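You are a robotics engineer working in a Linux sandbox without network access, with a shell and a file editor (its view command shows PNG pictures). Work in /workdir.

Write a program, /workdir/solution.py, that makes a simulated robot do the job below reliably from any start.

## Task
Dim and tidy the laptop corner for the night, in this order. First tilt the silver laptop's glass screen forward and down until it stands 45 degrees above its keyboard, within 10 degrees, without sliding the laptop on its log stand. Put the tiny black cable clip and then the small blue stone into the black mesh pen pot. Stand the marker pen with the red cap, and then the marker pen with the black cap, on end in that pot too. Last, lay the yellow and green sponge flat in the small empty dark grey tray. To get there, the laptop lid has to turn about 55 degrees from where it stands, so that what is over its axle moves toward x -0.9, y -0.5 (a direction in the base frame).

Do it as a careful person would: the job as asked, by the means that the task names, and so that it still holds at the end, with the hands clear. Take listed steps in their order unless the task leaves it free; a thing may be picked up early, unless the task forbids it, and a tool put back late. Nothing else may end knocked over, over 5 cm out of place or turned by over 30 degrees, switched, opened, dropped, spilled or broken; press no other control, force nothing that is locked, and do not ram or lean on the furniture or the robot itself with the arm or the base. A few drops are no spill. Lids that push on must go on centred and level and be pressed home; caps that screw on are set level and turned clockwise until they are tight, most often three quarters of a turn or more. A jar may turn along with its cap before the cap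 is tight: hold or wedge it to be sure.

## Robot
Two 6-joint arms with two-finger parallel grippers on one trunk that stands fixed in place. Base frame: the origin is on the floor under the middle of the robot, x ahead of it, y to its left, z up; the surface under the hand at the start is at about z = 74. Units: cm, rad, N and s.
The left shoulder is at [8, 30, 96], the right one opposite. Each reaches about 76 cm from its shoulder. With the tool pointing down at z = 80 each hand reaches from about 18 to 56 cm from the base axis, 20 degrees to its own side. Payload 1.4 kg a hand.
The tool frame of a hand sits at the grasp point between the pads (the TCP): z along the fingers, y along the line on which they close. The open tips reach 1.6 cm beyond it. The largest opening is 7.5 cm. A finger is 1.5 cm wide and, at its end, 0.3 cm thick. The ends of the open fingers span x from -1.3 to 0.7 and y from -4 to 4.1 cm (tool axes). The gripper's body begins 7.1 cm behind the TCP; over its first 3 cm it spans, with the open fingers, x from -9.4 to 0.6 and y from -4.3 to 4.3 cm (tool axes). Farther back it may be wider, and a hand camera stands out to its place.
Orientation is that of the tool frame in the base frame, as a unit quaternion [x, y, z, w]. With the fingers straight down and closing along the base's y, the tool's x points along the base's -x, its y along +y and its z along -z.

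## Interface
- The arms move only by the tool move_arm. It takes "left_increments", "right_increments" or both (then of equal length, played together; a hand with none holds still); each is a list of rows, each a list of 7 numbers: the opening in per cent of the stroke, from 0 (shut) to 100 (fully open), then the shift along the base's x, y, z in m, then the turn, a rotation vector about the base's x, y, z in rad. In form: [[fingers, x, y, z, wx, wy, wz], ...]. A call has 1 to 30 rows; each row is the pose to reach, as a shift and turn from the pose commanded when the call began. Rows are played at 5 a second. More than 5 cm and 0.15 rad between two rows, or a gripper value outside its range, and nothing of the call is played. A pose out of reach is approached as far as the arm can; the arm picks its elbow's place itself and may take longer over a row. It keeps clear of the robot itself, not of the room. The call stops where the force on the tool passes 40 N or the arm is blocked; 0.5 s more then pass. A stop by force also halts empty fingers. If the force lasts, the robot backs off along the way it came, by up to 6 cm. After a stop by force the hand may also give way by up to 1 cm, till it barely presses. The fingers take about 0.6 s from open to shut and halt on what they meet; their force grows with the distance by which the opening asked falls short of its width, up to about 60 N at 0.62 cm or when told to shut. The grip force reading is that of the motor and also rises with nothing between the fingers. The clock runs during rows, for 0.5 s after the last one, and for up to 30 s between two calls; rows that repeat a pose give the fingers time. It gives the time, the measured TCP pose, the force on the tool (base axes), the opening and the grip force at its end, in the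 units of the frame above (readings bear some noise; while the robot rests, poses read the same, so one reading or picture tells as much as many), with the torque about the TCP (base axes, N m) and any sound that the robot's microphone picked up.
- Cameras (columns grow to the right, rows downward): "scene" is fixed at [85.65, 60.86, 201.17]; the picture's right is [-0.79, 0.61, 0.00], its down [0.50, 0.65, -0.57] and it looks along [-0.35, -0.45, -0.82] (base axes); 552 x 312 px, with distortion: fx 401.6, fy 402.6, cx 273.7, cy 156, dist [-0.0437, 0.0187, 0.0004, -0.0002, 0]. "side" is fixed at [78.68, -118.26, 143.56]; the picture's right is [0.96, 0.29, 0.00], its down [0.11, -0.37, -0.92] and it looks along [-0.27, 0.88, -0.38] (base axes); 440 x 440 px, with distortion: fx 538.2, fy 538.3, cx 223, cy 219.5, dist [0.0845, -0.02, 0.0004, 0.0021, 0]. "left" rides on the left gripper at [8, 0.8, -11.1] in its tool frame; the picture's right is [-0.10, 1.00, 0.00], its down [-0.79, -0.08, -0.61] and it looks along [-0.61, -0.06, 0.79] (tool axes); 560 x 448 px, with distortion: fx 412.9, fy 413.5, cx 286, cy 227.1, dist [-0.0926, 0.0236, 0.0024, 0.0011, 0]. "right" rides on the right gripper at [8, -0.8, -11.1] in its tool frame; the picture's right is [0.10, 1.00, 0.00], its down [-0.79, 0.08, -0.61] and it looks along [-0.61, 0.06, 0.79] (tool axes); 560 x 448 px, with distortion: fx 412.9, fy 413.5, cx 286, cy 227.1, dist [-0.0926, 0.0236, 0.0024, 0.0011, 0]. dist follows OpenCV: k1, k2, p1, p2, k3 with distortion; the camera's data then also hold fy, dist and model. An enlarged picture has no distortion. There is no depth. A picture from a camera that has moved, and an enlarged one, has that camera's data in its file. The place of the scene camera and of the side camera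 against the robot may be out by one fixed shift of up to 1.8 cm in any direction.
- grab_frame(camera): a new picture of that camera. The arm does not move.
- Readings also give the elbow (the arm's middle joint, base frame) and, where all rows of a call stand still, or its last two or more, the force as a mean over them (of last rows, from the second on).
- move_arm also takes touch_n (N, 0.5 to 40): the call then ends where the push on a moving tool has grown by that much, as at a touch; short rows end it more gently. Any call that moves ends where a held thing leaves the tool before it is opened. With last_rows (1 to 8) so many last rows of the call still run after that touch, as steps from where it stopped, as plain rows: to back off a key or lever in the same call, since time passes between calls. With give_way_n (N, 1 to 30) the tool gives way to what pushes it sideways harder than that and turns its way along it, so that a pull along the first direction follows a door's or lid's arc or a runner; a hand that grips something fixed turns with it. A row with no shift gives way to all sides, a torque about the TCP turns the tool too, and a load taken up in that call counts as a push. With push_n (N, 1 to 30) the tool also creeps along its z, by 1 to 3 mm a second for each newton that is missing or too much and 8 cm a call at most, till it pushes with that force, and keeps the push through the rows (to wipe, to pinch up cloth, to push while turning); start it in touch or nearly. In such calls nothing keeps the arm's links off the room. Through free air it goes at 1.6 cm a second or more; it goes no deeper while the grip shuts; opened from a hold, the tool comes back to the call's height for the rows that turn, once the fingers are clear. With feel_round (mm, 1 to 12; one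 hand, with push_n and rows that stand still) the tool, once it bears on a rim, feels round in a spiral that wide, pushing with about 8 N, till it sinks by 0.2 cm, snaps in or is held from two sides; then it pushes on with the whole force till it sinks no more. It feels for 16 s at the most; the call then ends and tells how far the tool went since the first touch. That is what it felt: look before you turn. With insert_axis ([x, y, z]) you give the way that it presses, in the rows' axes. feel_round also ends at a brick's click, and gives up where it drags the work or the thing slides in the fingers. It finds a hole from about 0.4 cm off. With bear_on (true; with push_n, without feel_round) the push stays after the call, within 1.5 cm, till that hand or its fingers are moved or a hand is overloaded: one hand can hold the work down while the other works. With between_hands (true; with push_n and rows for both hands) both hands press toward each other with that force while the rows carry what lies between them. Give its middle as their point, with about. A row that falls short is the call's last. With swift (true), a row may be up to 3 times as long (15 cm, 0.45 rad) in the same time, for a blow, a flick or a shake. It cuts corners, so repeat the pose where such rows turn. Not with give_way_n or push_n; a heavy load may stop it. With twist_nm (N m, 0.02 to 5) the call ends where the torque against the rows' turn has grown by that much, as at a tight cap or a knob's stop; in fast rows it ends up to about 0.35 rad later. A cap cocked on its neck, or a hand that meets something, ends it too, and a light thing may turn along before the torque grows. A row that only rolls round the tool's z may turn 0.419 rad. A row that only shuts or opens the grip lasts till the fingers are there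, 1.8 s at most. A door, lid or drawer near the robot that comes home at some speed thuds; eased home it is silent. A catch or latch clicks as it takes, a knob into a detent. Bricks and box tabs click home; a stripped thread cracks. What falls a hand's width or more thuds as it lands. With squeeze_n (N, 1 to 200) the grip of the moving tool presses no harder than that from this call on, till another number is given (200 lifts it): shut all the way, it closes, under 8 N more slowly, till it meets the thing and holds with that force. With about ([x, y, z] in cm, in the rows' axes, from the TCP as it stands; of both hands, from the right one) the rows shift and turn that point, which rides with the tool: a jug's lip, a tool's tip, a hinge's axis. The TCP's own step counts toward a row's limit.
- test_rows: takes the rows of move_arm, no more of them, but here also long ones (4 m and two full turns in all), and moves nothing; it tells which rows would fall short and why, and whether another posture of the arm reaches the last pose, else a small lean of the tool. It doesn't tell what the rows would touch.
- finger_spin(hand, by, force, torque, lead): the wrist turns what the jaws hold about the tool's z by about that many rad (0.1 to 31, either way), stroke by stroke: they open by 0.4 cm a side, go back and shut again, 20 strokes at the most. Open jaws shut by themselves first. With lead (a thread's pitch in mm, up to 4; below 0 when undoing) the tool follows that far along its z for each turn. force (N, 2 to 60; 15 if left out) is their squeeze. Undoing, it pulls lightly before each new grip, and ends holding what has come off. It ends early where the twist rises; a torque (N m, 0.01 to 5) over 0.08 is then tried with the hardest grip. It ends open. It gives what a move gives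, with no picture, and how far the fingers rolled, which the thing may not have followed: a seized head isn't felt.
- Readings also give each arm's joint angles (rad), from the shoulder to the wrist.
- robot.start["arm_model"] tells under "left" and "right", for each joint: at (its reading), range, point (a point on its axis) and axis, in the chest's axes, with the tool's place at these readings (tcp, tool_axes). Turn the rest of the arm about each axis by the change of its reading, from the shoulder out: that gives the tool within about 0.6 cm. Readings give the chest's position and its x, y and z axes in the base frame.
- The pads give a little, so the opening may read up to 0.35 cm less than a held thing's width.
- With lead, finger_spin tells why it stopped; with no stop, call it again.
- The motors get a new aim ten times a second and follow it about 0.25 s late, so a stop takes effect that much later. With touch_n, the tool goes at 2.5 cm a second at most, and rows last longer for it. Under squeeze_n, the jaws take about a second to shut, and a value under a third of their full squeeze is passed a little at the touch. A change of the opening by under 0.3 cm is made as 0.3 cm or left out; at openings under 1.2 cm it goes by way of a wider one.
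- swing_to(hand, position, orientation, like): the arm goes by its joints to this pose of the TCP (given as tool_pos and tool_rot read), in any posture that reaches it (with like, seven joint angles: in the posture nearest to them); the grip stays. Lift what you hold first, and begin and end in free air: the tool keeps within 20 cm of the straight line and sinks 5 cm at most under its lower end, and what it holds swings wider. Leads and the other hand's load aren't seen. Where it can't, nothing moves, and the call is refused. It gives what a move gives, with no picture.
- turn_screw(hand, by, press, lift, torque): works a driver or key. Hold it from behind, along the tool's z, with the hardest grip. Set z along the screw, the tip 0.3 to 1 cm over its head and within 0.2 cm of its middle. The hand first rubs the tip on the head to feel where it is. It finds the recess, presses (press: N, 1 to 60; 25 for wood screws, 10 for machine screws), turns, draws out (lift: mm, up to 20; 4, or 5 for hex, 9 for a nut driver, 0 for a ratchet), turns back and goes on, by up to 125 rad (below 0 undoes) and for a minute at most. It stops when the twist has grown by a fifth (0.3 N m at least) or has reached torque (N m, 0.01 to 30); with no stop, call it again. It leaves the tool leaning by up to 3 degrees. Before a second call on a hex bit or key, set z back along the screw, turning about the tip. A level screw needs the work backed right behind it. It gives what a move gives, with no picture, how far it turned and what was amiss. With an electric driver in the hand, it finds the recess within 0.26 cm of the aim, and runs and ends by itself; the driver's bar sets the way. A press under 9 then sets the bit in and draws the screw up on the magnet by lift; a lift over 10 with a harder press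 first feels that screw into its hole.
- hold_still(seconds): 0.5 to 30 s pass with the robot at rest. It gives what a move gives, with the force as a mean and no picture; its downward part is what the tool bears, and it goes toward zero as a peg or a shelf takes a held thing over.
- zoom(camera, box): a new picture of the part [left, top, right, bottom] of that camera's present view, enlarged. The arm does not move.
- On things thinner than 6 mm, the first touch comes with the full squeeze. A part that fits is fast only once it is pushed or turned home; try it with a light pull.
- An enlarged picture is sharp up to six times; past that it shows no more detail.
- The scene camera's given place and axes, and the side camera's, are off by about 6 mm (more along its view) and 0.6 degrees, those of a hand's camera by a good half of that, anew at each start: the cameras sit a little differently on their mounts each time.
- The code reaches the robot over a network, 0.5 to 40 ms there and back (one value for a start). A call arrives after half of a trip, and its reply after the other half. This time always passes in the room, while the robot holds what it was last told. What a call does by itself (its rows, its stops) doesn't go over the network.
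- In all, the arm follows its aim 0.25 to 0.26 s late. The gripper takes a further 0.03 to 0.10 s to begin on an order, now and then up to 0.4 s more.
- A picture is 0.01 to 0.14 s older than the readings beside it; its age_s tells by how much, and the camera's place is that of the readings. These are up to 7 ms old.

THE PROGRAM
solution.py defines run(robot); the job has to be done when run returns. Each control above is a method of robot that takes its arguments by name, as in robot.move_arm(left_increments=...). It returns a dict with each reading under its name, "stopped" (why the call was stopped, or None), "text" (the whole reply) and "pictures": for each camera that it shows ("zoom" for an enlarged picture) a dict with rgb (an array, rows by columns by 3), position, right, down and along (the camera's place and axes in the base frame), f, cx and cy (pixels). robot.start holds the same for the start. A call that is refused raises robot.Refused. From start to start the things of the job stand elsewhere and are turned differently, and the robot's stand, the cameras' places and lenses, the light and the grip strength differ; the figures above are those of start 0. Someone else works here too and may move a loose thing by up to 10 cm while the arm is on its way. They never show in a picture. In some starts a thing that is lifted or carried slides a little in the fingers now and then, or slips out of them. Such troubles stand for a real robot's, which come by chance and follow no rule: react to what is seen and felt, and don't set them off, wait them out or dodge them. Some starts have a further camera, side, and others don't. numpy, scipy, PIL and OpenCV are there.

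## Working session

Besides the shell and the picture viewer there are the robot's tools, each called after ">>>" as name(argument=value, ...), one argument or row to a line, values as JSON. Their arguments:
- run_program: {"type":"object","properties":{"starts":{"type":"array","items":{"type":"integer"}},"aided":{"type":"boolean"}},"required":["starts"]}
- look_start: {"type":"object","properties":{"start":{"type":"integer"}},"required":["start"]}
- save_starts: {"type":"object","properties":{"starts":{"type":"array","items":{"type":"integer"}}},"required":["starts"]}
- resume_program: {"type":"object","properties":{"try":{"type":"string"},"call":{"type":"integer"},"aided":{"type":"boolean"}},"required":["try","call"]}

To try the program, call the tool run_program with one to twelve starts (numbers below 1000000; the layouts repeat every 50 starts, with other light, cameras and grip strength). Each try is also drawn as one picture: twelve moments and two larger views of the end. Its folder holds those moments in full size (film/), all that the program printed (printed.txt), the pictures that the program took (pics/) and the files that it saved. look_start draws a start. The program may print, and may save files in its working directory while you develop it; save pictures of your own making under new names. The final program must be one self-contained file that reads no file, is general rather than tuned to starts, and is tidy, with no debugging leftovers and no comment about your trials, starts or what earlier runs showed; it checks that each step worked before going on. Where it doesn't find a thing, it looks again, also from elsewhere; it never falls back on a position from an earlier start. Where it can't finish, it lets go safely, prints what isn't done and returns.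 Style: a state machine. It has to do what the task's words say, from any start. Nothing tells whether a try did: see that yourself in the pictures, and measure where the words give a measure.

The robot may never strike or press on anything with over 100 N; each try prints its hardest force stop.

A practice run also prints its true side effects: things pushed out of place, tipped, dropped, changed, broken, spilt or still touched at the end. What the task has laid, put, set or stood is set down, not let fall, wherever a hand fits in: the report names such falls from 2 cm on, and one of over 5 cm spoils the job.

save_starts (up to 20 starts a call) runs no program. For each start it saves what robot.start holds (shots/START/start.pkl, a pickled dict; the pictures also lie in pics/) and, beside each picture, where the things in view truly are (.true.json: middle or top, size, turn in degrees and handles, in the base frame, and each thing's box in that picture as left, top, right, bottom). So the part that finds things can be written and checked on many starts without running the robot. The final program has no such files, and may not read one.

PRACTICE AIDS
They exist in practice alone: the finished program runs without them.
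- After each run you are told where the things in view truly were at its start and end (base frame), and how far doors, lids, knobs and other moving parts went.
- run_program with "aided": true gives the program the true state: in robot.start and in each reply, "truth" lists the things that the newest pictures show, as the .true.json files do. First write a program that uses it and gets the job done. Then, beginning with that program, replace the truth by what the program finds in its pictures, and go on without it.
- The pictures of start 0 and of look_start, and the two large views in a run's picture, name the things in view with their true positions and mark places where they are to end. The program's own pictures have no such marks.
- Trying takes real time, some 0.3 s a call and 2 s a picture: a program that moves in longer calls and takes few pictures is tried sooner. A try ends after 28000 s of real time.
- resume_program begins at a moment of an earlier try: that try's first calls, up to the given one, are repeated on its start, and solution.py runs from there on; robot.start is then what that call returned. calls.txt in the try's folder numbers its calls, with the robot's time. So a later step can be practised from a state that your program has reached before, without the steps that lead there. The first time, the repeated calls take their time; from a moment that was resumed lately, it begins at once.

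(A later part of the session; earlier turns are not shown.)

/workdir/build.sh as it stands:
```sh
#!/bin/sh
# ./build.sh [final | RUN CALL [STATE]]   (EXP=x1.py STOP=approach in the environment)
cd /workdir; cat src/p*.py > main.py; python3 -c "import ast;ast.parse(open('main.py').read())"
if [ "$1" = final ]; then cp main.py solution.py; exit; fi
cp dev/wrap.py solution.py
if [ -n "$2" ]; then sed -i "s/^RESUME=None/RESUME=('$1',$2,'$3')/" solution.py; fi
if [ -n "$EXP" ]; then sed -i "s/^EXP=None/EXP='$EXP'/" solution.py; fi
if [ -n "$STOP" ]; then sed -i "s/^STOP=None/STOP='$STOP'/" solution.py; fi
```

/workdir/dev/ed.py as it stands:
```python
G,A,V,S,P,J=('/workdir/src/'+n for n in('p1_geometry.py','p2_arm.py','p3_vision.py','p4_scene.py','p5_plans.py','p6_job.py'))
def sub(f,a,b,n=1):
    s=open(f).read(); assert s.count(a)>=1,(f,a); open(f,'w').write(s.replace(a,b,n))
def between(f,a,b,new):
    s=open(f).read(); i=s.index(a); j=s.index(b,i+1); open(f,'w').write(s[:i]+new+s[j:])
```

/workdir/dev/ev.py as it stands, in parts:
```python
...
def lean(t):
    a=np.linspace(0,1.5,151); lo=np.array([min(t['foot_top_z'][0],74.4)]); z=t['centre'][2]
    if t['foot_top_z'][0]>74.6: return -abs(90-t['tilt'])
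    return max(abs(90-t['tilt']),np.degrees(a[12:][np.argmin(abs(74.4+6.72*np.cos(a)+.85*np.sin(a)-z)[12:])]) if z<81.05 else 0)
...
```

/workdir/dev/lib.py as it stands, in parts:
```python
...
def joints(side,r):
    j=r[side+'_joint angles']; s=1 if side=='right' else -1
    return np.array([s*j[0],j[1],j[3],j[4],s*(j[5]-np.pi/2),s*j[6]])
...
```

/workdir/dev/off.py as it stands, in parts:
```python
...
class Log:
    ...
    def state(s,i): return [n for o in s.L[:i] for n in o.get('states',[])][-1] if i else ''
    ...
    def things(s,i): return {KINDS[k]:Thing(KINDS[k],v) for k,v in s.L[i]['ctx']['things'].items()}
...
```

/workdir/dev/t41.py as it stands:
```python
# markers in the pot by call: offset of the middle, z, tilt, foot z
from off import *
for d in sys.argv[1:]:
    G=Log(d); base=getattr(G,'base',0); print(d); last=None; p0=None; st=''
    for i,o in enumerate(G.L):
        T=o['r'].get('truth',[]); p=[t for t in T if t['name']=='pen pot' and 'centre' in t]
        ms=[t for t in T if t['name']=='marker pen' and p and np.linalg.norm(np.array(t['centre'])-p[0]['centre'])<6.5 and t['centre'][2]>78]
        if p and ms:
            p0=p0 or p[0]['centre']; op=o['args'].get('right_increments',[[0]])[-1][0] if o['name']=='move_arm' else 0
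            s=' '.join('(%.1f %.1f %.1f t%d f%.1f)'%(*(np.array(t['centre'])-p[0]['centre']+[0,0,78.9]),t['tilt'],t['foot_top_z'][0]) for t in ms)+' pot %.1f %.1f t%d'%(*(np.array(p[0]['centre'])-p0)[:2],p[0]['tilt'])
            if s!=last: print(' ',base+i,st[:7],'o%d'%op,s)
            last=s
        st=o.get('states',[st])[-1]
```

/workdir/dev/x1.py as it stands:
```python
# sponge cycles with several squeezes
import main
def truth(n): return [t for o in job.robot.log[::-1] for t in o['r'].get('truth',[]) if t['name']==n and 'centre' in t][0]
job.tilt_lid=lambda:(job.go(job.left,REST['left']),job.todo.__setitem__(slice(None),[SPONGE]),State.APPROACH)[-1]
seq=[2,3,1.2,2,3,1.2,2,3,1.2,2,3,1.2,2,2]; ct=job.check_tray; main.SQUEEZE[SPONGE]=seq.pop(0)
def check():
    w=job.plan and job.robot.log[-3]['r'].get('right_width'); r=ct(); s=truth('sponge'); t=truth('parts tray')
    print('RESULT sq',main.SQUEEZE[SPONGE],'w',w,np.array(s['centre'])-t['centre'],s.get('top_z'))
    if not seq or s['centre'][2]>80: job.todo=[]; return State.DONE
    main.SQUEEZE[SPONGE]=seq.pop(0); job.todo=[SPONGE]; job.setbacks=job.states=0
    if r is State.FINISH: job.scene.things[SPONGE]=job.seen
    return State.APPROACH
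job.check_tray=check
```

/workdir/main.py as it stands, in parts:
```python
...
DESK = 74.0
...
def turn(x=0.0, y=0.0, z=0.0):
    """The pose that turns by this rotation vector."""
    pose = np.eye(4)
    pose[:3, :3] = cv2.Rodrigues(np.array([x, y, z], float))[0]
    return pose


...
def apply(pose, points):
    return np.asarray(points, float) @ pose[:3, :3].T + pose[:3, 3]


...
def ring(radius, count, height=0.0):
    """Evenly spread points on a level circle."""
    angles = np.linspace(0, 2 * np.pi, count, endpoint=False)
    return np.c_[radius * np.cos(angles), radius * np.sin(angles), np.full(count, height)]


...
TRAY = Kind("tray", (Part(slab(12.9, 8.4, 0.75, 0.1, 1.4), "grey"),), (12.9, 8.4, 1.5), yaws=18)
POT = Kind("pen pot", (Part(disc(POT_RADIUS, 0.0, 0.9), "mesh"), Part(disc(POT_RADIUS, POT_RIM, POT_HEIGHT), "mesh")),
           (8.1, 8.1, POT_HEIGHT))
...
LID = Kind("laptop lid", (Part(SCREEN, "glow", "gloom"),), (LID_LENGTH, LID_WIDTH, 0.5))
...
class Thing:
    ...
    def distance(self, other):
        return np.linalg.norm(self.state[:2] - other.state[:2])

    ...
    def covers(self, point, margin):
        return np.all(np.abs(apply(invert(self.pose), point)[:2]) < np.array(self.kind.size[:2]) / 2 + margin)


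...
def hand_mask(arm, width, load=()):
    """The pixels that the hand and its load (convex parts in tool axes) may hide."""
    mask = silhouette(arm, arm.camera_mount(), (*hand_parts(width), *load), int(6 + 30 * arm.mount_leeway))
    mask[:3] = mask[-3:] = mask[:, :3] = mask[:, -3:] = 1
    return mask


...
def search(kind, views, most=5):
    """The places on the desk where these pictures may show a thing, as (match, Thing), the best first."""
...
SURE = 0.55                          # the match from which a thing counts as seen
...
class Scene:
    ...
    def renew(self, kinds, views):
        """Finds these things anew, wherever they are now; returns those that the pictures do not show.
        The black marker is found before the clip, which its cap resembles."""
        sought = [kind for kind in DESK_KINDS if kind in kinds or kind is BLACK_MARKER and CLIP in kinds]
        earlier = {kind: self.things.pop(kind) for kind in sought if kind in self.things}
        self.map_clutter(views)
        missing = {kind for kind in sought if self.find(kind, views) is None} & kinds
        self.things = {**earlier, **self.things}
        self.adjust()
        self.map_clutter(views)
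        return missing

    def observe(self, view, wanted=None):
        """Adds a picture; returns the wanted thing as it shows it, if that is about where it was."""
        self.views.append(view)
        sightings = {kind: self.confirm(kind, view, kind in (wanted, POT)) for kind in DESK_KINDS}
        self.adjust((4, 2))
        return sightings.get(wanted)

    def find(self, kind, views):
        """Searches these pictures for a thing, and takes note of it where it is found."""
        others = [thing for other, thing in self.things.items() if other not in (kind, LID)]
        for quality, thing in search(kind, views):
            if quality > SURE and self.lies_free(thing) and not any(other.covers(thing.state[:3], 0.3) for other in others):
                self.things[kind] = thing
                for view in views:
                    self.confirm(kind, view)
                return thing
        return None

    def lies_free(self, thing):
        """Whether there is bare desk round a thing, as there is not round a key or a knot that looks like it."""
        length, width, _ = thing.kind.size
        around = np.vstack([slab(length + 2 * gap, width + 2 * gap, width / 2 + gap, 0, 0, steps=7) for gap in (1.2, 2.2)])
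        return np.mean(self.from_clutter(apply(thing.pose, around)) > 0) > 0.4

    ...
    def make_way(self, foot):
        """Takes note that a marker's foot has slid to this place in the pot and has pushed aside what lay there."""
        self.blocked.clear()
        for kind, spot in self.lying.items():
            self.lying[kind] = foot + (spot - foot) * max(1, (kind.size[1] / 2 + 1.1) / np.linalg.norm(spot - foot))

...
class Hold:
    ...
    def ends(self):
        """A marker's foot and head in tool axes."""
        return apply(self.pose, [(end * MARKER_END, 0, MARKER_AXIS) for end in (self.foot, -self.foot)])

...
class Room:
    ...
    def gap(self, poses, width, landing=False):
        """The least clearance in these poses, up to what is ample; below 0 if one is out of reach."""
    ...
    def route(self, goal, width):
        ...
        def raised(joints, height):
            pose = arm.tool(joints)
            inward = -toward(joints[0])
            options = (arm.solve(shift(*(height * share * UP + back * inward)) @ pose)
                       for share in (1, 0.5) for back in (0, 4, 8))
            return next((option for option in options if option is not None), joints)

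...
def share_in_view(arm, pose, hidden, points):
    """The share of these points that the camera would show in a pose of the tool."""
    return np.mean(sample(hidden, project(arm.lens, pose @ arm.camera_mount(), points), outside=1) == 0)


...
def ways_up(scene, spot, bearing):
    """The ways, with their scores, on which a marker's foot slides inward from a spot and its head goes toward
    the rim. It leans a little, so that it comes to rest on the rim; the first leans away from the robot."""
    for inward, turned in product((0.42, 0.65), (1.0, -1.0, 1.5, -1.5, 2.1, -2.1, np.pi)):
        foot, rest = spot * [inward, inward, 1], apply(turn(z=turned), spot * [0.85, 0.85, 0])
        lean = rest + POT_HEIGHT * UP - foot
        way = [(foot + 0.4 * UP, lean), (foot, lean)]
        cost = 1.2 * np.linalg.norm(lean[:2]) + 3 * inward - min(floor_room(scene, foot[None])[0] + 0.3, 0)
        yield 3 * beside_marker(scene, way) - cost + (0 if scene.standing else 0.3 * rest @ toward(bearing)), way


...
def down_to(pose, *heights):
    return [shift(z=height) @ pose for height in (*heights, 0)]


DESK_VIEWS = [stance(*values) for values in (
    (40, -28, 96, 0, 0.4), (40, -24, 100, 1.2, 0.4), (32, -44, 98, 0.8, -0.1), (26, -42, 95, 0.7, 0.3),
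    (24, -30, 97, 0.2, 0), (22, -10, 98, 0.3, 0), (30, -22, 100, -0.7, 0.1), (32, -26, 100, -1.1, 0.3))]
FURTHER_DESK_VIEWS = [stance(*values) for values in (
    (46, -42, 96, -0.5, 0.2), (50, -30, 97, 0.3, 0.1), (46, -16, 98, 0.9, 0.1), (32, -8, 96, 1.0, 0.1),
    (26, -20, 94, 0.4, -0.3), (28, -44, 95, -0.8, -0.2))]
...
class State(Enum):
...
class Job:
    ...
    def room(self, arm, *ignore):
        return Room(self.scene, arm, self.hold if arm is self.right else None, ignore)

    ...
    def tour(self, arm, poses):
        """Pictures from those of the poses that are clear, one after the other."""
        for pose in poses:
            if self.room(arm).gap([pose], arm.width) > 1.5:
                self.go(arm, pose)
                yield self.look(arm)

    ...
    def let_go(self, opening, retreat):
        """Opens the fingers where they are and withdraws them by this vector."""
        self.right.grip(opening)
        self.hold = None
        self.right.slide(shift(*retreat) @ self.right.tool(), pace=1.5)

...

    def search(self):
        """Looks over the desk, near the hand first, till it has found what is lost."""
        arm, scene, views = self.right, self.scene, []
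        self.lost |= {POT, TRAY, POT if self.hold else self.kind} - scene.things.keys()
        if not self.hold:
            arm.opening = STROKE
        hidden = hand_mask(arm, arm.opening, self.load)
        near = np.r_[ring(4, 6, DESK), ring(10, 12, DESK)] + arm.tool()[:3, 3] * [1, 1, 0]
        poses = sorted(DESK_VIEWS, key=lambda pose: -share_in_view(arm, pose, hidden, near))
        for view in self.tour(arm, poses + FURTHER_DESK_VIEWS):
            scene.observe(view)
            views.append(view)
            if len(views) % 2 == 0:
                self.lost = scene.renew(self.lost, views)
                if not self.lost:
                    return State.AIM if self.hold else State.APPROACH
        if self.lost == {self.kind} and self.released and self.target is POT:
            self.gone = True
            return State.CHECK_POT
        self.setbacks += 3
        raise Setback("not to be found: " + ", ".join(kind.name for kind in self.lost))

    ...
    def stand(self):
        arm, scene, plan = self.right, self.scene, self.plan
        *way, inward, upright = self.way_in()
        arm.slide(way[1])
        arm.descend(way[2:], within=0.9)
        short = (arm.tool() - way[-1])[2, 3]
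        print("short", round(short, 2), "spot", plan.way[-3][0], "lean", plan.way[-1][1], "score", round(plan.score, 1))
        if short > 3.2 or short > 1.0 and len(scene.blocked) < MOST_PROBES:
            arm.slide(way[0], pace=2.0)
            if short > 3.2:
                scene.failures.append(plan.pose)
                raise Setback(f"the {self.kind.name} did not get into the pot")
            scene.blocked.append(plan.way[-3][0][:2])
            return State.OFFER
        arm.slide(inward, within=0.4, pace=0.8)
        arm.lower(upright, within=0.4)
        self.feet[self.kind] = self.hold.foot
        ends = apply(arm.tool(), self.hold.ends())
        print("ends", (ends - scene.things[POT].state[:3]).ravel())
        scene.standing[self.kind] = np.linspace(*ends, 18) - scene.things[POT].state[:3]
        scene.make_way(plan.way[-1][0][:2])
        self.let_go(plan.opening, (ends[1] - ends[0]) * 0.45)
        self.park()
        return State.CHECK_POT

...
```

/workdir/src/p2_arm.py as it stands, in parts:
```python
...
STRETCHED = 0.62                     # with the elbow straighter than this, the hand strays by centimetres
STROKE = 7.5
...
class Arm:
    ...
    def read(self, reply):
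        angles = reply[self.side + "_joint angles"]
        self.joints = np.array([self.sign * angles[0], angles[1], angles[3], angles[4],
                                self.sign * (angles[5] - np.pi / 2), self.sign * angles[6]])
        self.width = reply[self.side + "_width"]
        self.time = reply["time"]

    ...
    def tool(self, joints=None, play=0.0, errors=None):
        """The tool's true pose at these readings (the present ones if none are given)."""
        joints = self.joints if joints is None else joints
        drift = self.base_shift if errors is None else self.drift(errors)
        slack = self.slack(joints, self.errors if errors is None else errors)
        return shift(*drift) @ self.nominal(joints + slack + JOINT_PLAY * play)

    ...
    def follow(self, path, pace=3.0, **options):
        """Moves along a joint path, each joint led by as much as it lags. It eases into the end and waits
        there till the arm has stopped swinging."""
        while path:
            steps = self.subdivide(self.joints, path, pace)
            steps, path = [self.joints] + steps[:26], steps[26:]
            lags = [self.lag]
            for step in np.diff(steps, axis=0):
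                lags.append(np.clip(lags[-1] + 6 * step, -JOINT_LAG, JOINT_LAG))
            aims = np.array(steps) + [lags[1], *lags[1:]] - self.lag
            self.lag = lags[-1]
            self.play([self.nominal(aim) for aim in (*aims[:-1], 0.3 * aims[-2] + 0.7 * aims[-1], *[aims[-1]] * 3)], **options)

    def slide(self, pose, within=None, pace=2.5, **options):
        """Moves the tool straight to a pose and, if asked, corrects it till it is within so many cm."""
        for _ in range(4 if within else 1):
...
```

```bash
cd /workdir; cat > /tmp/e.py <<'E'
from ed import *
sub(A,"""        there till the arm has stopped swinging.\"\"\"""","""        there till the arm has come to rest.\"\"\"""")
sub(A,"""*[aims[-1]] * 3)], **options)
""","""*[aims[-1]] * 3)], **options)
            if min(joints[2] for joints in steps) < STRETCHED + 0.05:
                self.read(self.robot.hold_still(seconds=1.5))
""")
sub(P,"return next((option for option in options if option is not None), joints)","return next((option for option in options if option is not None and option[2] > STRETCHED + 0.1), joints)")
between(J,"    def search(self):","        if self.lost == {self.kind} and self.released",'''    def search(self):
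        """Looks over the desk, near the hand first, till it has found what is lost."""
        arm, scene, views = self.right, self.scene, []
        then = State.AIM if self.hold else State.CHECK_POT if self.released and POT in self.lost else State.APPROACH
        self.lost |= {POT, TRAY, self.kind if then is State.APPROACH else POT} - scene.things.keys()
        if not self.hold:
            arm.opening = STROKE
        hidden = hand_mask(arm, arm.opening, self.load)
        near = np.r_[ring(4, 6, DESK), ring(10, 12, DESK)] + arm.tool()[:3, 3] * [1, 1, 0]
        poses = sorted(DESK_VIEWS, key=lambda pose: -share_in_view(arm, pose, hidden, near))
        for view in self.tour(arm, poses + FURTHER_DESK_VIEWS):
            if scene.observe(view, POT):
                self.lost.discard(POT)
            views.append(view)
            if len(views) % 2 == 0:
                self.lost = scene.renew(self.lost, views)
                if not self.lost:
                    return then
''')
sub(S,"""        missing = {kind for kind in sought if self.find(kind, views) is None} & kinds
""","""        near = {kind: earlier.get(kind) for kind in (POT, TRAY)}
        missing = {kind for kind in sought if self.find(kind, views, near.get(kind)) is None} & kinds
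""")
between(S,"    def find(self, kind, views):","                self.things[kind] = thing",'''    def find(self, kind, views, near=None):
        """Searches these pictures for a thing, if asked only near where it was, and takes note of what it finds."""
        others = [thing for other, thing in self.things.items() if other not in (kind, LID)]
        for quality, thing in search(kind, views):
            taken = any(other.covers(thing.state[:3], 0.3) for other in others)
            if quality > SURE and self.lies_free(thing) and not taken and thing.distance(near or thing) < 14:
''')
E
PYTHONPATH=dev python3 /tmp/e.py; ./build.sh; cd dev; python3 t41.py 027_start22 027_start13 027_start8 | cut -c1-120; grep -h "short\|ends" ../runs/027_start{22,13,8}/trace.txt | cut -c1-160
```

```text
027_start22
  101 stand o0 (1.3 -0.6 84.3 t100 f77.4) pot 0.0 0.0 t0
  102 stand o0 (1.5 -0.4 83.5 t102 f76.7) pot 0.3 0.1 t0
  114 stand o0 (1.7 0.3 83.8 t100 f76.9) pot 0.4 0.1 t0
  115 stand o0 (1.6 0.3 82.2 t100 f75.3) pot 0.5 0.2 t0
  116 stand o0 (1.5 0.2 81.1 t101 f74.2) pot 0.8 0.3 t0
  117 stand o0 (2.4 0.3 81.2 t85 f74.3) pot 0.5 -0.2 t0
  118 stand o0 (2.3 0.3 81.2 t84 f74.3) pot 0.6 -0.5 t0
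  119 stand o0 (2.3 0.3 81.2 t85 f74.3) pot 0.7 -0.6 t0
  120 stand o0 (2.4 0.3 81.1 t85 f74.3) pot 0.7 -0.6 t0
  121 stand o0 (2.3 0.3 81.1 t85 f74.3) pot 0.8 -0.6 t0
  122 stand o47 (2.4 0.3 81.2 t84 f74.3) pot 0.8 -0.6 t0
  123 stand o47 (2.4 0.2 81.2 t84 f74.3) pot 0.7 -0.6 t0
  167 stand o0 (2.4 0.2 81.2 t84 f74.3) (-1.4 -0.7 84.3 t79 f77.5) pot 0.7 -0.6 t0
  168 stand o0 (2.4 0.2 81.1 t84 f74.3) (-1.4 -0.9 82.5 t79 f75.7) pot 0.7 -0.6 t0
  169 stand o0 (2.4 0.2 81.1 t84 f74.3) (-1.3 -0.8 81.2 t79 f74.4) pot 0.6 -0.7 t0
  170 stand o0 (2.4 0.2 81.1 t84 f74.3) (-1.8 -0.1 81.4 t88 f74.5) pot 0.7 -0.7 t0
  171 stand o0 (2.4 0.2 81.1 t84 f74.3) (-1.7 0.0 81.2 t89 f74.3) pot 0.7 -0.7 t0
  172 stand o46 (2.4 0.2 81.1 t84 f74.3) (-1.9 0.4 81.1 t88 f74.3) pot 0.7 -0.7 t0
  173 stand o46 (2.4 0.2 81.1 t84 f74.3) (-1.0 1.3 81.0 t76 f74.2) pot 0.7 -0.7 t0
027_start13
  102 stand o0 (-1.2 0.4 84.2 t90 f77.4) pot 0.0 0.0 t0
  103 stand o0 (-1.4 0.6 82.3 t90 f75.4) pot 0.0 0.0 t0
  104 stand o0 (-1.1 0.6 81.4 t90 f74.5) pot 0.0 0.0 t0
  105 stand o0 (0.3 0.8 81.2 t80 f74.4) pot 0.0 0.0 t0
  106 stand o0 (0.2 0.9 81.2 t80 f74.3) pot 0.0 0.0 t0
  107 stand o47 (0.8 1.1 80.9 t68 f74.3) pot 0.0 0.1 t0
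  135 stand o0 (0.8 1.2 80.9 t68 f74.3) (-0.3 -2.1 84.2 t92 f77.4) pot 0.0 0.0 t0
  136 stand o0 (0.9 1.0 80.9 t67 f74.3) (-0.1 -2.2 82.6 t92 f75.7) pot 0.0 -0.1 t0
  137 stand o0 (0.4 0.9 80.6 t60 f74.3) (0.1 -2.1 81.4 t93 f74.5) pot 0.0 -0.1 t0
  138 stand o0 (0.5 0.9 80.6 t60 f74.3) (-0.7 -2.3 81.3 t100 f74.4) pot -0.5 -0.4 t0
  139 stand o0 (0.4 0.9 80.6 t60 f74.3) (-0.9 -1.9 81.3 t101 f74.4) pot -0.6 -0.3 t0
  140 stand o0 (0.5 1.0 80.6 t60 f74.3) (-0.6 -1.5 81.1 t101 f74.3) pot -0.6 -0.3 t0
  141 stand o42 (0.5 1.0 80.6 t60 f74.3) (-1.4 -1.4 81.0 t108 f74.2) pot -0.6 -0.3 t0
  142 stand o42 (0.5 1.0 80.6 t60 f74.3) (-1.5 -1.1 81.0 t108 f74.2) pot -0.6 -0.3 t0
027_start8
  109 stand o0 (-0.8 0.7 84.3 t93 f77.4) pot 0.0 0.0 t0
  110 stand o0 (-0.8 0.9 82.4 t93 f75.6) pot 0.0 0.0 t0
  111 stand o0 (-0.8 0.8 81.3 t93 f74.4) pot 0.0 0.0 t0
  112 stand o0 (0.7 0.9 81.2 t81 f74.4) pot 0.1 0.0 t0
  113 stand o0 (0.6 0.9 81.2 t81 f74.3) pot 0.1 0.0 t0
  114 stand o47 (1.2 1.4 81.1 t75 f74.3) pot 0.1 0.0 t0
  145 stand o0 (1.2 1.4 81.1 t75 f74.3) (-0.6 -1.7 84.0 t88 f77.2) pot 0.1 0.0 t0
  146 stand o0 (1.2 1.5 81.1 t75 f74.3) (-0.6 -1.6 82.2 t88 f75.3) pot 0.1 -0.1 t0
  147 stand o0 (1.1 1.5 81.1 t75 f74.3) (-0.6 -1.6 81.2 t88 f74.3) pot 0.2 -0.2 t0
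  148 stand o0 (1.2 1.5 81.1 t75 f74.3) (1.1 -1.9 81.2 t78 f74.3) pot 0.2 -0.1 t0
  149 stand o0 (1.0 1.6 81.1 t75 f74.3) (1.0 -1.9 81.2 t79 f74.3) pot 0.4 0.0 t0
  150 stand o47 (0.6 1.8 81.1 t77 f74.3) (1.2 -0.3 80.7 t65 f74.2) pot 0.4 0.0 t0
[96 t257] stand short 2.42 spot [2.42 1.4  0.4 ] lean [ 1.1  -1.68  9.4 ] score 8.3
[109 t294] stand short 0.43 spot [1.4  2.42 0.4 ] lean [ 1.79 -0.91  9.4 ] score 5.7
ends [ 0.9   1.06  0.74  3.22 -0.24 13.92]
[161 t433] stand short 0.09 spot [-2.42 -1.4   0.4 ] lean [-1.1   1.68  9.4 ] score 7.7
ends [-1.06 -0.62  0.39 -2.52  1.68 13.55]
[97 t244] stand short 0.15 spot [-1.4   2.42  0.4 ] lean [1.68 1.1  9.4 ] score 10.4
ends [-0.58  0.96  0.54  1.7   2.54 13.69]
[129 t333] stand short 0.28 spot [ 0.72 -2.7   0.4 ] lean [-2.07 -0.    9.4 ] score 6.1
ends [ 0.66 -1.41  0.55 -2.32 -1.52 13.66]
[104 t268] stand short 0.15 spot [-1.4   2.42  0.4 ] lean [1.68 1.1  9.4 ] score 9.1
ends [-0.54  0.91  0.57  1.78  2.43 13.72]
[139 t368] stand short 0.37 spot [-0.  -2.8  0.4] lean [2.   0.53 9.4 ] score 6.1
ends [-0.01 -1.7   0.66  2.76 -0.98 13.8 ]
```

```bash
cd /workdir/dev; python3 ev.py 026_start27 026_start30 026_start32 026_start33 026_start7 026_start10 | cut -c1-200; python3 t41.py 026_start27 026_start30 026_start32 026_start33 026_start7 026_start10 | sed 's/stand //' | cut -c1-100
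```

```text
026_27 lid 45.6 pot moved 0.2 | clip [-1.6 1.8] z75.5 | stone [1.6 -1.1] z75.6 | pen [-2.7 -0.4] z81.3 lean 1 foot 74.5 | pen [1.2 2.3] z81.2 lean 4 foot 74.3 | sponge [-0.1 -0.3 1.2] 77.6
026_30 lid 42.8 pot moved 0.4 | clip [-0.5 -2.2] z75.2 | stone [-1.4 0.9] z75.8 | pen [-0.5 1.4] z80.9 lean 23 foot 74.2 | pen [1.3 -1.9] z81.2 lean 7 foot 74.3 | sponge [-0.2 -0.2 1.2] 77.6
026_32 lid 45.8 pot moved 0.8 | clip [0.3 -1.5] z75.5 | stone [-1.3 0.4] z75.8 | pen [-0.6 0.4] z80.6 lean 31 foot 74.2 | pen [2.7 -0.9] z81.3 lean 6 foot 74.5 | sponge [0. -0.1 1.2] 77.6
026_33 lid 44.8 pot moved 0.2 | clip [1.5 -2. ] z75.2 | stone [-0.8 1.6] z75.6 | pen [-1.3 -1.8] z81.2 lean 7 foot 74.3 | pen [2.1 0.6] z81.2 lean 7 foot 74.3 | sponge [-0.9 0.1 1.2] 77.6
026_7 lid 46.3 pot moved 0.5 | clip [-1.3 1.8] z75.5 | stone [1.1 -1.5] z75.6 | pen [1.1 2.1] z81.1 lean 2 foot 74.3 | pen [-0.7 -1.9] z81.1 lean 13 foot 74.3 | sponge [-0.5 0.2 1.2] 77.6
026_10 lid 44.0 pot moved 1.5 | clip [-0.8 -1.2] z75.2 | stone [1. 1.3] z75.8 | pen [-0.8 -0.9] z80.6 lean 31 foot 74.3 | pen [2.1 -1.3] z81.2 lean 4 foot 74.3 | sponge [-0.1 0.1 1.2] 77.6
026_start27
  100 o0 (0.2 -1.7 84.4 t84 f77.5) pot 0.0 0.0 t0
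  101 o0 (0.1 -1.6 82.4 t84 f75.5) pot 0.0 -0.3 t0
  102 o0 (0.2 -1.6 81.2 t84 f74.3) pot 0.0 -0.3 t0
  103 o0 (-0.1 -2.6 81.5 t93 f74.6) pot 0.0 -0.3 t0
  104 o0 (-0.1 -2.5 81.7 t93 f74.9) pot 0.0 -0.3 t0
  105 o0 (-0.1 -2.5 81.5 t93 f74.6) pot 0.0 -0.3 t0
  106 o47 (-0.1 -2.8 81.4 t91 f74.6) pot 0.0 -0.3 t0
  149 o0 (-0.1 -2.8 81.4 t91 f74.6) (-1.4 1.6 84.5 t85 f77.6) pot 0.0 -0.3 t0
  150 o0 (-0.1 -2.7 81.3 t91 f74.6) (-1.4 1.7 82.8 t86 f75.9) pot 0.0 -0.3 t0
  151 o0 (-0.1 -2.7 81.3 t91 f74.5) (-1.4 1.6 81.2 t86 f74.3) pot -0.1 -0.2 t0
  152 o0 (-0.1 -2.7 81.3 t91 f74.5) (-2.1 1.4 81.2 t92 f74.3) pot -0.1 -0.2 t0
  153 o0 (-0.1 -2.7 81.3 t91 f74.5) (-1.9 1.0 81.4 t93 f74.5) pot -0.1 -0.2 t0
  154 o0 (-0.1 -2.7 81.3 t91 f74.5) (-1.8 1.4 81.3 t94 f74.5) pot -0.1 -0.2 t0
  155 o42 (-0.1 -2.7 81.3 t91 f74.5) (-2.0 1.6 81.2 t94 f74.3) pot -0.1 -0.2 t0
026_start30
  126 o0 (2.1 0.7 84.1 t93 f77.3) pot 0.0 0.0 t0
  127 o0 (2.0 0.8 82.2 t93 f75.4) pot 0.0 0.0 t0
  128 o0 (1.9 0.8 81.2 t93 f74.3) pot 0.0 0.0 t0
  129 o0 (1.5 0.8 81.2 t84 f74.4) pot 0.0 0.0 t0
  130 o0 (1.9 0.8 81.2 t85 f74.4) pot 0.0 0.0 t0
  131 o47 (1.9 1.2 81.2 t83 f74.3) pot 0.0 0.0 t0
  132 o47 (-0.9 1.2 80.9 t108 f74.2) pot 0.0 0.0 t0
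  194 o0 (-0.9 1.2 80.9 t108 f74.2) (0.5 -2.2 84.1 t101 f77.3) pot 0.0 0.0 t0
  195 o0 (-0.9 1.2 80.9 t108 f74.2) (0.6 -2.2 82.1 t101 f75.3) pot 0.1 0.0 t0
  196 o0 (-0.9 1.2 80.9 t108 f74.2) (0.6 -2.3 81.2 t101 f74.3) pot 0.1 0.0 t0
  197 o0 (-0.8 1.3 80.9 t108 f74.2) (1.3 -1.6 81.2 t86 f74.3) pot 0.1 0.0 t0
  199 o47 (-0.8 1.3 80.9 t108 f74.2) (1.7 -1.6 81.2 t83 f74.3) pot 0.1 0.0 t0
026_start32
  101 o0 (1.2 -0.8 84.3 t87 f77.5) pot 0.0 0.0 t0
  102 o0 (1.3 -0.8 82.4 t88 f75.6) pot 0.0 0.0 t0
  103 o0 (1.1 -1.0 81.2 t88 f74.3) pot 0.1 -0.1 t0
  104 o0 (1.2 -1.8 81.3 t88 f74.4) pot 0.1 -0.1 t0
  105 o0 (1.4 -1.8 81.4 t88 f74.6) pot 0.1 -0.1 t0
  106 o47 (1.4 -1.9 81.2 t89 f74.3) pot 0.1 -0.1 t0
  128 o0 (1.5 -1.8 81.2 t87 f74.3) pot 0.1 -0.1 t0
  129 o0 (1.7 -1.7 81.2 t85 f74.3) pot 0.1 -0.1 t0
  130 o0 (1.8 -1.5 81.2 t83 f74.3) pot 0.3 -0.2 t0
  131 o0 (2.0 -1.5 81.2 t83 f74.3) pot 0.3 -0.2 t0
  132 o0 (2.0 -1.5 81.2 t83 f74.3) (-0.7 -1.6 84.0 t93 f77.2) pot 0.3 -0.3 t0
  133 o0 (2.2 -0.6 81.2 t78 f74.3) (-0.8 -1.5 81.8 t93 f74.9) pot 0.3 -0.5 t0
  134 o0 (2.2 -0.5 81.2 t78 f74.3) (-0.7 -1.5 81.2 t93 f74.3) pot 0.4 -0.4 t0
  135 recover o0 (2.2 -0.1 81.1 t77 f74.3) pot 0.3 -0.6 t0
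  149 o0 (2.2 -0.1 81.1 t77 f74.3) (-0.9 -0.9 84.4 t88 f77.5) pot 0.3 -0.6 t0
  150 o0 (2.2 -0.1 81.1 t77 f74.3) (-0.8 -0.8 83.5 t90 f76.6) pot 0.3 -0.6 t0
  151 o0 (2.2 -0.1 81.1 t77 f74.3) (-0.5 -0.7 83.5 t90 f76.6) pot 0.3 -0.6 t0
  152 o0 (2.2 -0.1 81.1 t77 f74.3) (-0.5 -0.7 83.5 t90 f76.7) pot 0.3 -0.6 t0
  153 o0 (2.2 -0.1 81.1 t77 f74.3) pot 0.3 -0.6 t0
  161 o0 (2.2 -0.1 81.1 t77 f74.3) (-0.1 -1.7 85.1 t91 f78.3) pot 0.3 -0.6 t0
  162 o0 (2.2 -0.1 81.1 t77 f74.3) (-0.1 -1.7 83.4 t91 f76.6) pot 0.3 -0.6 t0
  163 o0 (2.2 0.0 81.1 t77 f74.3) (0.0 -1.7 82.2 t91 f75.3) pot 0.3 -0.7 t0
  164 o0 (0.9 1.2 80.9 t87 f74.3) (-0.2 -2.6 82.2 t87 f75.4) pot 0.3 -0.7 t0
  165 o0 (0.7 0.8 80.7 t93 f74.3) (-0.1 -2.5 82.3 t88 f75.5) pot 0.3 -0.7 t0
  166 o47 (0.3 0.7 80.6 t98 f74.2) (-0.4 -2.8 81.3 t84 f74.5) pot 0.3 -0.7 t0
026_start33
  114 o0 (1.0 0.7 84.2 t98 f77.3) pot 0.0 0.0 t0
  115 o0 (1.0 0.8 82.3 t98 f75.4) pot 0.0 0.0 t0
  116 o0 (1.3 0.7 81.2 t99 f74.3) pot 0.0 0.0 t0
  117 o0 (1.3 1.3 81.2 t85 f74.3) pot 0.0 0.0 t0
  119 o47 (1.5 1.6 81.2 t83 f74.3) pot 0.0 0.0 t0
  160 o0 (1.5 1.6 81.2 t83 f74.3) (-1.6 -0.6 84.3 t80 f77.5) pot 0.0 0.0 t0
  161 o0 (1.5 1.6 81.2 t83 f74.3) (-1.6 -0.4 82.6 t81 f75.7) pot 0.0 0.0 t0
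  162 o0 (1.5 1.6 81.2 t83 f74.3) (-1.5 -0.4 81.2 t81 f74.3) pot 0.0 0.0 t0
  163 o0 (1.5 1.7 81.2 t83 f74.3) (-2.2 -0.6 81.4 t96 f74.5) pot 0.0 0.0 t0
  164 o0 (1.5 1.7 81.2 t83 f74.3) (-2.3 -0.7 81.6 t97 f74.8) pot 0.0 0.0 t0
  165 o0 (1.5 1.7 81.2 t83 f74.3) (-2.0 -0.6 81.8 t97 f74.9) pot 0.0 0.0 t0
  166 o0 (1.5 1.7 81.2 t83 f74.3) (-2.2 -0.5 81.5 t97 f74.6) pot 0.0 0.0 t0
  167 o47 (1.5 1.7 81.2 t83 f74.3) (-2.2 -0.4 81.2 t97 f74.3) pot 0.0 0.0 t0
026_start7
  111 o0 (-0.6 0.8 84.1 t93 f77.2) pot 0.0 0.0 t0
  112 o0 (-0.6 1.0 82.4 t93 f75.5) pot 0.0 0.0 t0
  113 o0 (-0.6 1.1 81.2 t94 f74.3) pot 0.1 0.0 t0
  114 o0 (-0.8 1.6 81.2 t91 f74.3) pot 0.1 0.0 t0
  115 o0 (-0.7 1.6 81.2 t91 f74.3) pot 0.1 0.0 t0
  116 o42 (-0.8 1.9 81.1 t91 f74.3) pot 0.1 0.0 t0
  117 o42 (-1.0 2.2 81.1 t92 f74.3) pot 0.1 0.0 t0
  144 o0 (-1.0 2.2 81.1 t92 f74.3) (-0.4 -1.5 84.4 t83 f77.6) pot 0.1 -0.1 t0
  145 o0 (-1.0 2.1 81.1 t92 f74.3) (-0.5 -1.4 82.3 t82 f75.4) pot -0.1 -0.5 t0
  146 o0 (-1.0 2.1 81.1 t92 f74.3) (-0.5 -1.3 81.1 t82 f74.3) pot 0.0 -0.5 t0
  147 o0 (-1.1 2.2 81.1 t92 f74.3) (0.3 -2.2 81.3 t85 f74.4) pot 0.1 -0.5 t0
  148 o0 (-1.1 2.1 81.1 t92 f74.3) (0.4 -2.2 81.2 t85 f74.3) pot 0.1 -0.5 t0
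  149 o42 (-1.1 2.1 81.1 t92 f74.3) (1.2 -1.7 81.1 t77 f74.3) pot 0.1 -0.5 t0
026_start10
  103 o0 (0.8 1.4 84.3 t91 f77.5) pot 0.0 0.0 t0
  104 o0 (0.6 1.5 82.5 t91 f75.7) pot 0.0 0.0 t0
  105 o0 (0.8 1.5 81.2 t91 f74.4) pot 0.0 0.0 t0
  106 o0 (0.3 1.5 81.2 t90 f74.4) pot 0.0 0.0 t0
  107 o0 (0.4 1.6 81.2 t90 f74.4) pot 0.0 -0.1 t0
  108 o42 (0.2 2.0 81.1 t90 f74.3) pot 0.0 -0.1 t0
  109 o42 (0.1 2.4 81.1 t91 f74.3) pot 0.0 -0.1 t0
  153 o0 (0.1 2.4 81.1 t91 f74.3) (0.2 -1.6 83.9 t84 f77.0) pot 0.0 -0.1 t0
  154 o0 (0.0 2.4 81.1 t91 f74.3) (0.2 -1.6 83.6 t87 f76.8) pot 0.9 0.1 t0
  155 o0 (0.0 2.4 81.1 t91 f74.3) (0.3 -1.6 83.7 t86 f76.8) pot 0.9 0.1 t0
  156 o0 (0.0 2.4 81.1 t91 f74.3) pot 0.8 -0.2 t0
  164 o0 (0.0 2.4 81.1 t91 f74.3) (-1.2 -1.0 84.5 t82 f77.6) pot 0.8 -0.2 t0
  165 o0 (0.0 2.4 81.1 t92 f74.3) (-0.9 -1.1 82.6 t82 f75.7) pot 0.7 -0.3 t0
  166 o0 (0.1 2.5 81.1 t92 f74.3) (-0.7 -1.0 82.5 t84 f75.7) pot 1.1 -0.2 t0
  167 o0 (0.1 2.5 81.1 t92 f74.3) (-0.7 -1.0 82.6 t84 f75.7) pot 1.1 -0.2 t0
  168 o0 (-1.1 2.0 81.1 t102 f74.2) pot 0.9 -0.4 t0
  176 o0 (-1.0 2.1 81.1 t102 f74.2) (-0.8 -1.3 84.2 t85 f77.3) pot 0.8 -0.5 t0
  177 o0 (-1.1 2.1 81.1 t103 f74.2) (-0.8 -1.3 82.0 t84 f75.1) pot 0.8 -0.7 t0
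  178 o0 (-1.2 2.0 81.1 t103 f74.2) (-0.9 -1.3 81.1 t85 f74.3) pot 1.1 -0.7 t0
  179 o0 (-0.8 0.3 80.5 t121 f74.2) (-1.0 -2.2 81.2 t94 f74.3) pot 1.2 -0.6 t0
  180 o0 (-0.8 0.3 80.5 t121 f74.2) (-1.1 -2.2 81.2 t94 f74.3) pot 1.3 -0.6 t0
  181 o42 (-1.0 0.7 80.6 t121 f74.3) (-1.1 -2.2 81.2 t94 f74.3) pot 1.3 -0.6 t0
```

```bash
cd /workdir; cat > /tmp/e.py <<'E'
from ed import *
sub(P,"""(1.0, -1.0, 1.5, -1.5, 2.1, -2.1, np.pi)):
        foot, rest = spot * [inward, inward, 1], apply(turn(z=turned), spot * [0.85, 0.85, 0])""","""(0, 0.6, -0.6, 1.2, -1.2, 2.0, -2.0, np.pi)):
        foot, rest = spot * [inward, inward, 1], apply(turn(z=turned), spot * [0.82, 0.82, 0])""")
sub(P,"cost = 1.2 * np.linalg.norm(lean[:2]) + 3 * inward","cost = 1.2 * np.linalg.norm(lean[:2]) + 6 * inward")
sub(J,"""        scene.standing[self.kind] = np.linspace(*ends, 18) - scene.things[POT].state[:3]
        scene.make_way(plan.way[-1][0][:2])
        self.let_go(plan.opening, (ends[1] - ends[0]) * 0.45)
""","""        retreat, room = (ends[1] - ends[0]) * 0.45, self.room(arm)
        roomy = (opening for opening in (6.0, 5.0, 4.2) if room.gap(down_to(arm.tool(), 3), opening, landing=True) > 0.8)
        scene.standing[self.kind] = np.linspace(*ends, 18) - scene.things[POT].state[:3]
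        scene.make_way(plan.way[-1][0][:2])
        self.let_go(next(roomy, plan.opening), retreat)
""")
E
PYTHONPATH=dev python3 /tmp/e.py; ./build.sh; cd dev; time python3 t9.py 6 11 14 17 21 24 25 26 28 29
```

```text
 6  | 9.2/t0.00 7.4/t1.49 r0.3 L12 best1.0 5s | 11.3/t0.14 9.1/t1.36 r1.2 L4 4s
11  | 9.7/t0.24 8.9/t1.51 r0.8 L9 best0.6 8s | 9.5/t0.14 8.4/t1.28 r0.7 L4 4s
14  | 11.8/t0.14 9.7/t1.54 r0.9 L9 best0.5 4s | 7.8/t0.34 7.5/t1.07 r0.5 L4 3s
17  | 9.3/t0.00 7.0/t1.47 r1.2 L12 best0.0 5s | 7.8/t0.14 6.0/t1.38 r0.0 L4 5s
21  | 11.0/t0.28 8.8/t1.45 r0.5 L9 best0.9 4s | 9.0/t0.46 8.9/t0.99 r0.9 L4 3s
24  | 7.6/t0.00 7.1/t1.64 r0.5 L9 best1.0 9s | 11.0/t0.28 8.9/t1.09 r1.0 L4 4s
25  | 10.9/t0.14 8.6/t1.50 r0.9 L9 best0.5 4s | 6.9/t0.28 5.4/t1.22 r0.5 L4 5s
26  | 9.6/t0.14 7.5/t1.51 r0.2 L9 best1.1 5s | 10.0/t0.14 8.6/t1.30 r1.3 L4 5s
28  | 7.4/t0.28 6.8/t1.16 r0.9 L9 best0.4 5s | 0.3/t0.24 1.1/t1.57 r-0.0 L10 5s
29  | 12.1/t0.28 9.9/t1.46 r0.8 L9 best0.6 4s | 10.2/t0.28 8.4/t1.22 r0.6 L4 3s
real	0m49.578s
user	1m32.927s
sys	0m0.191s
```

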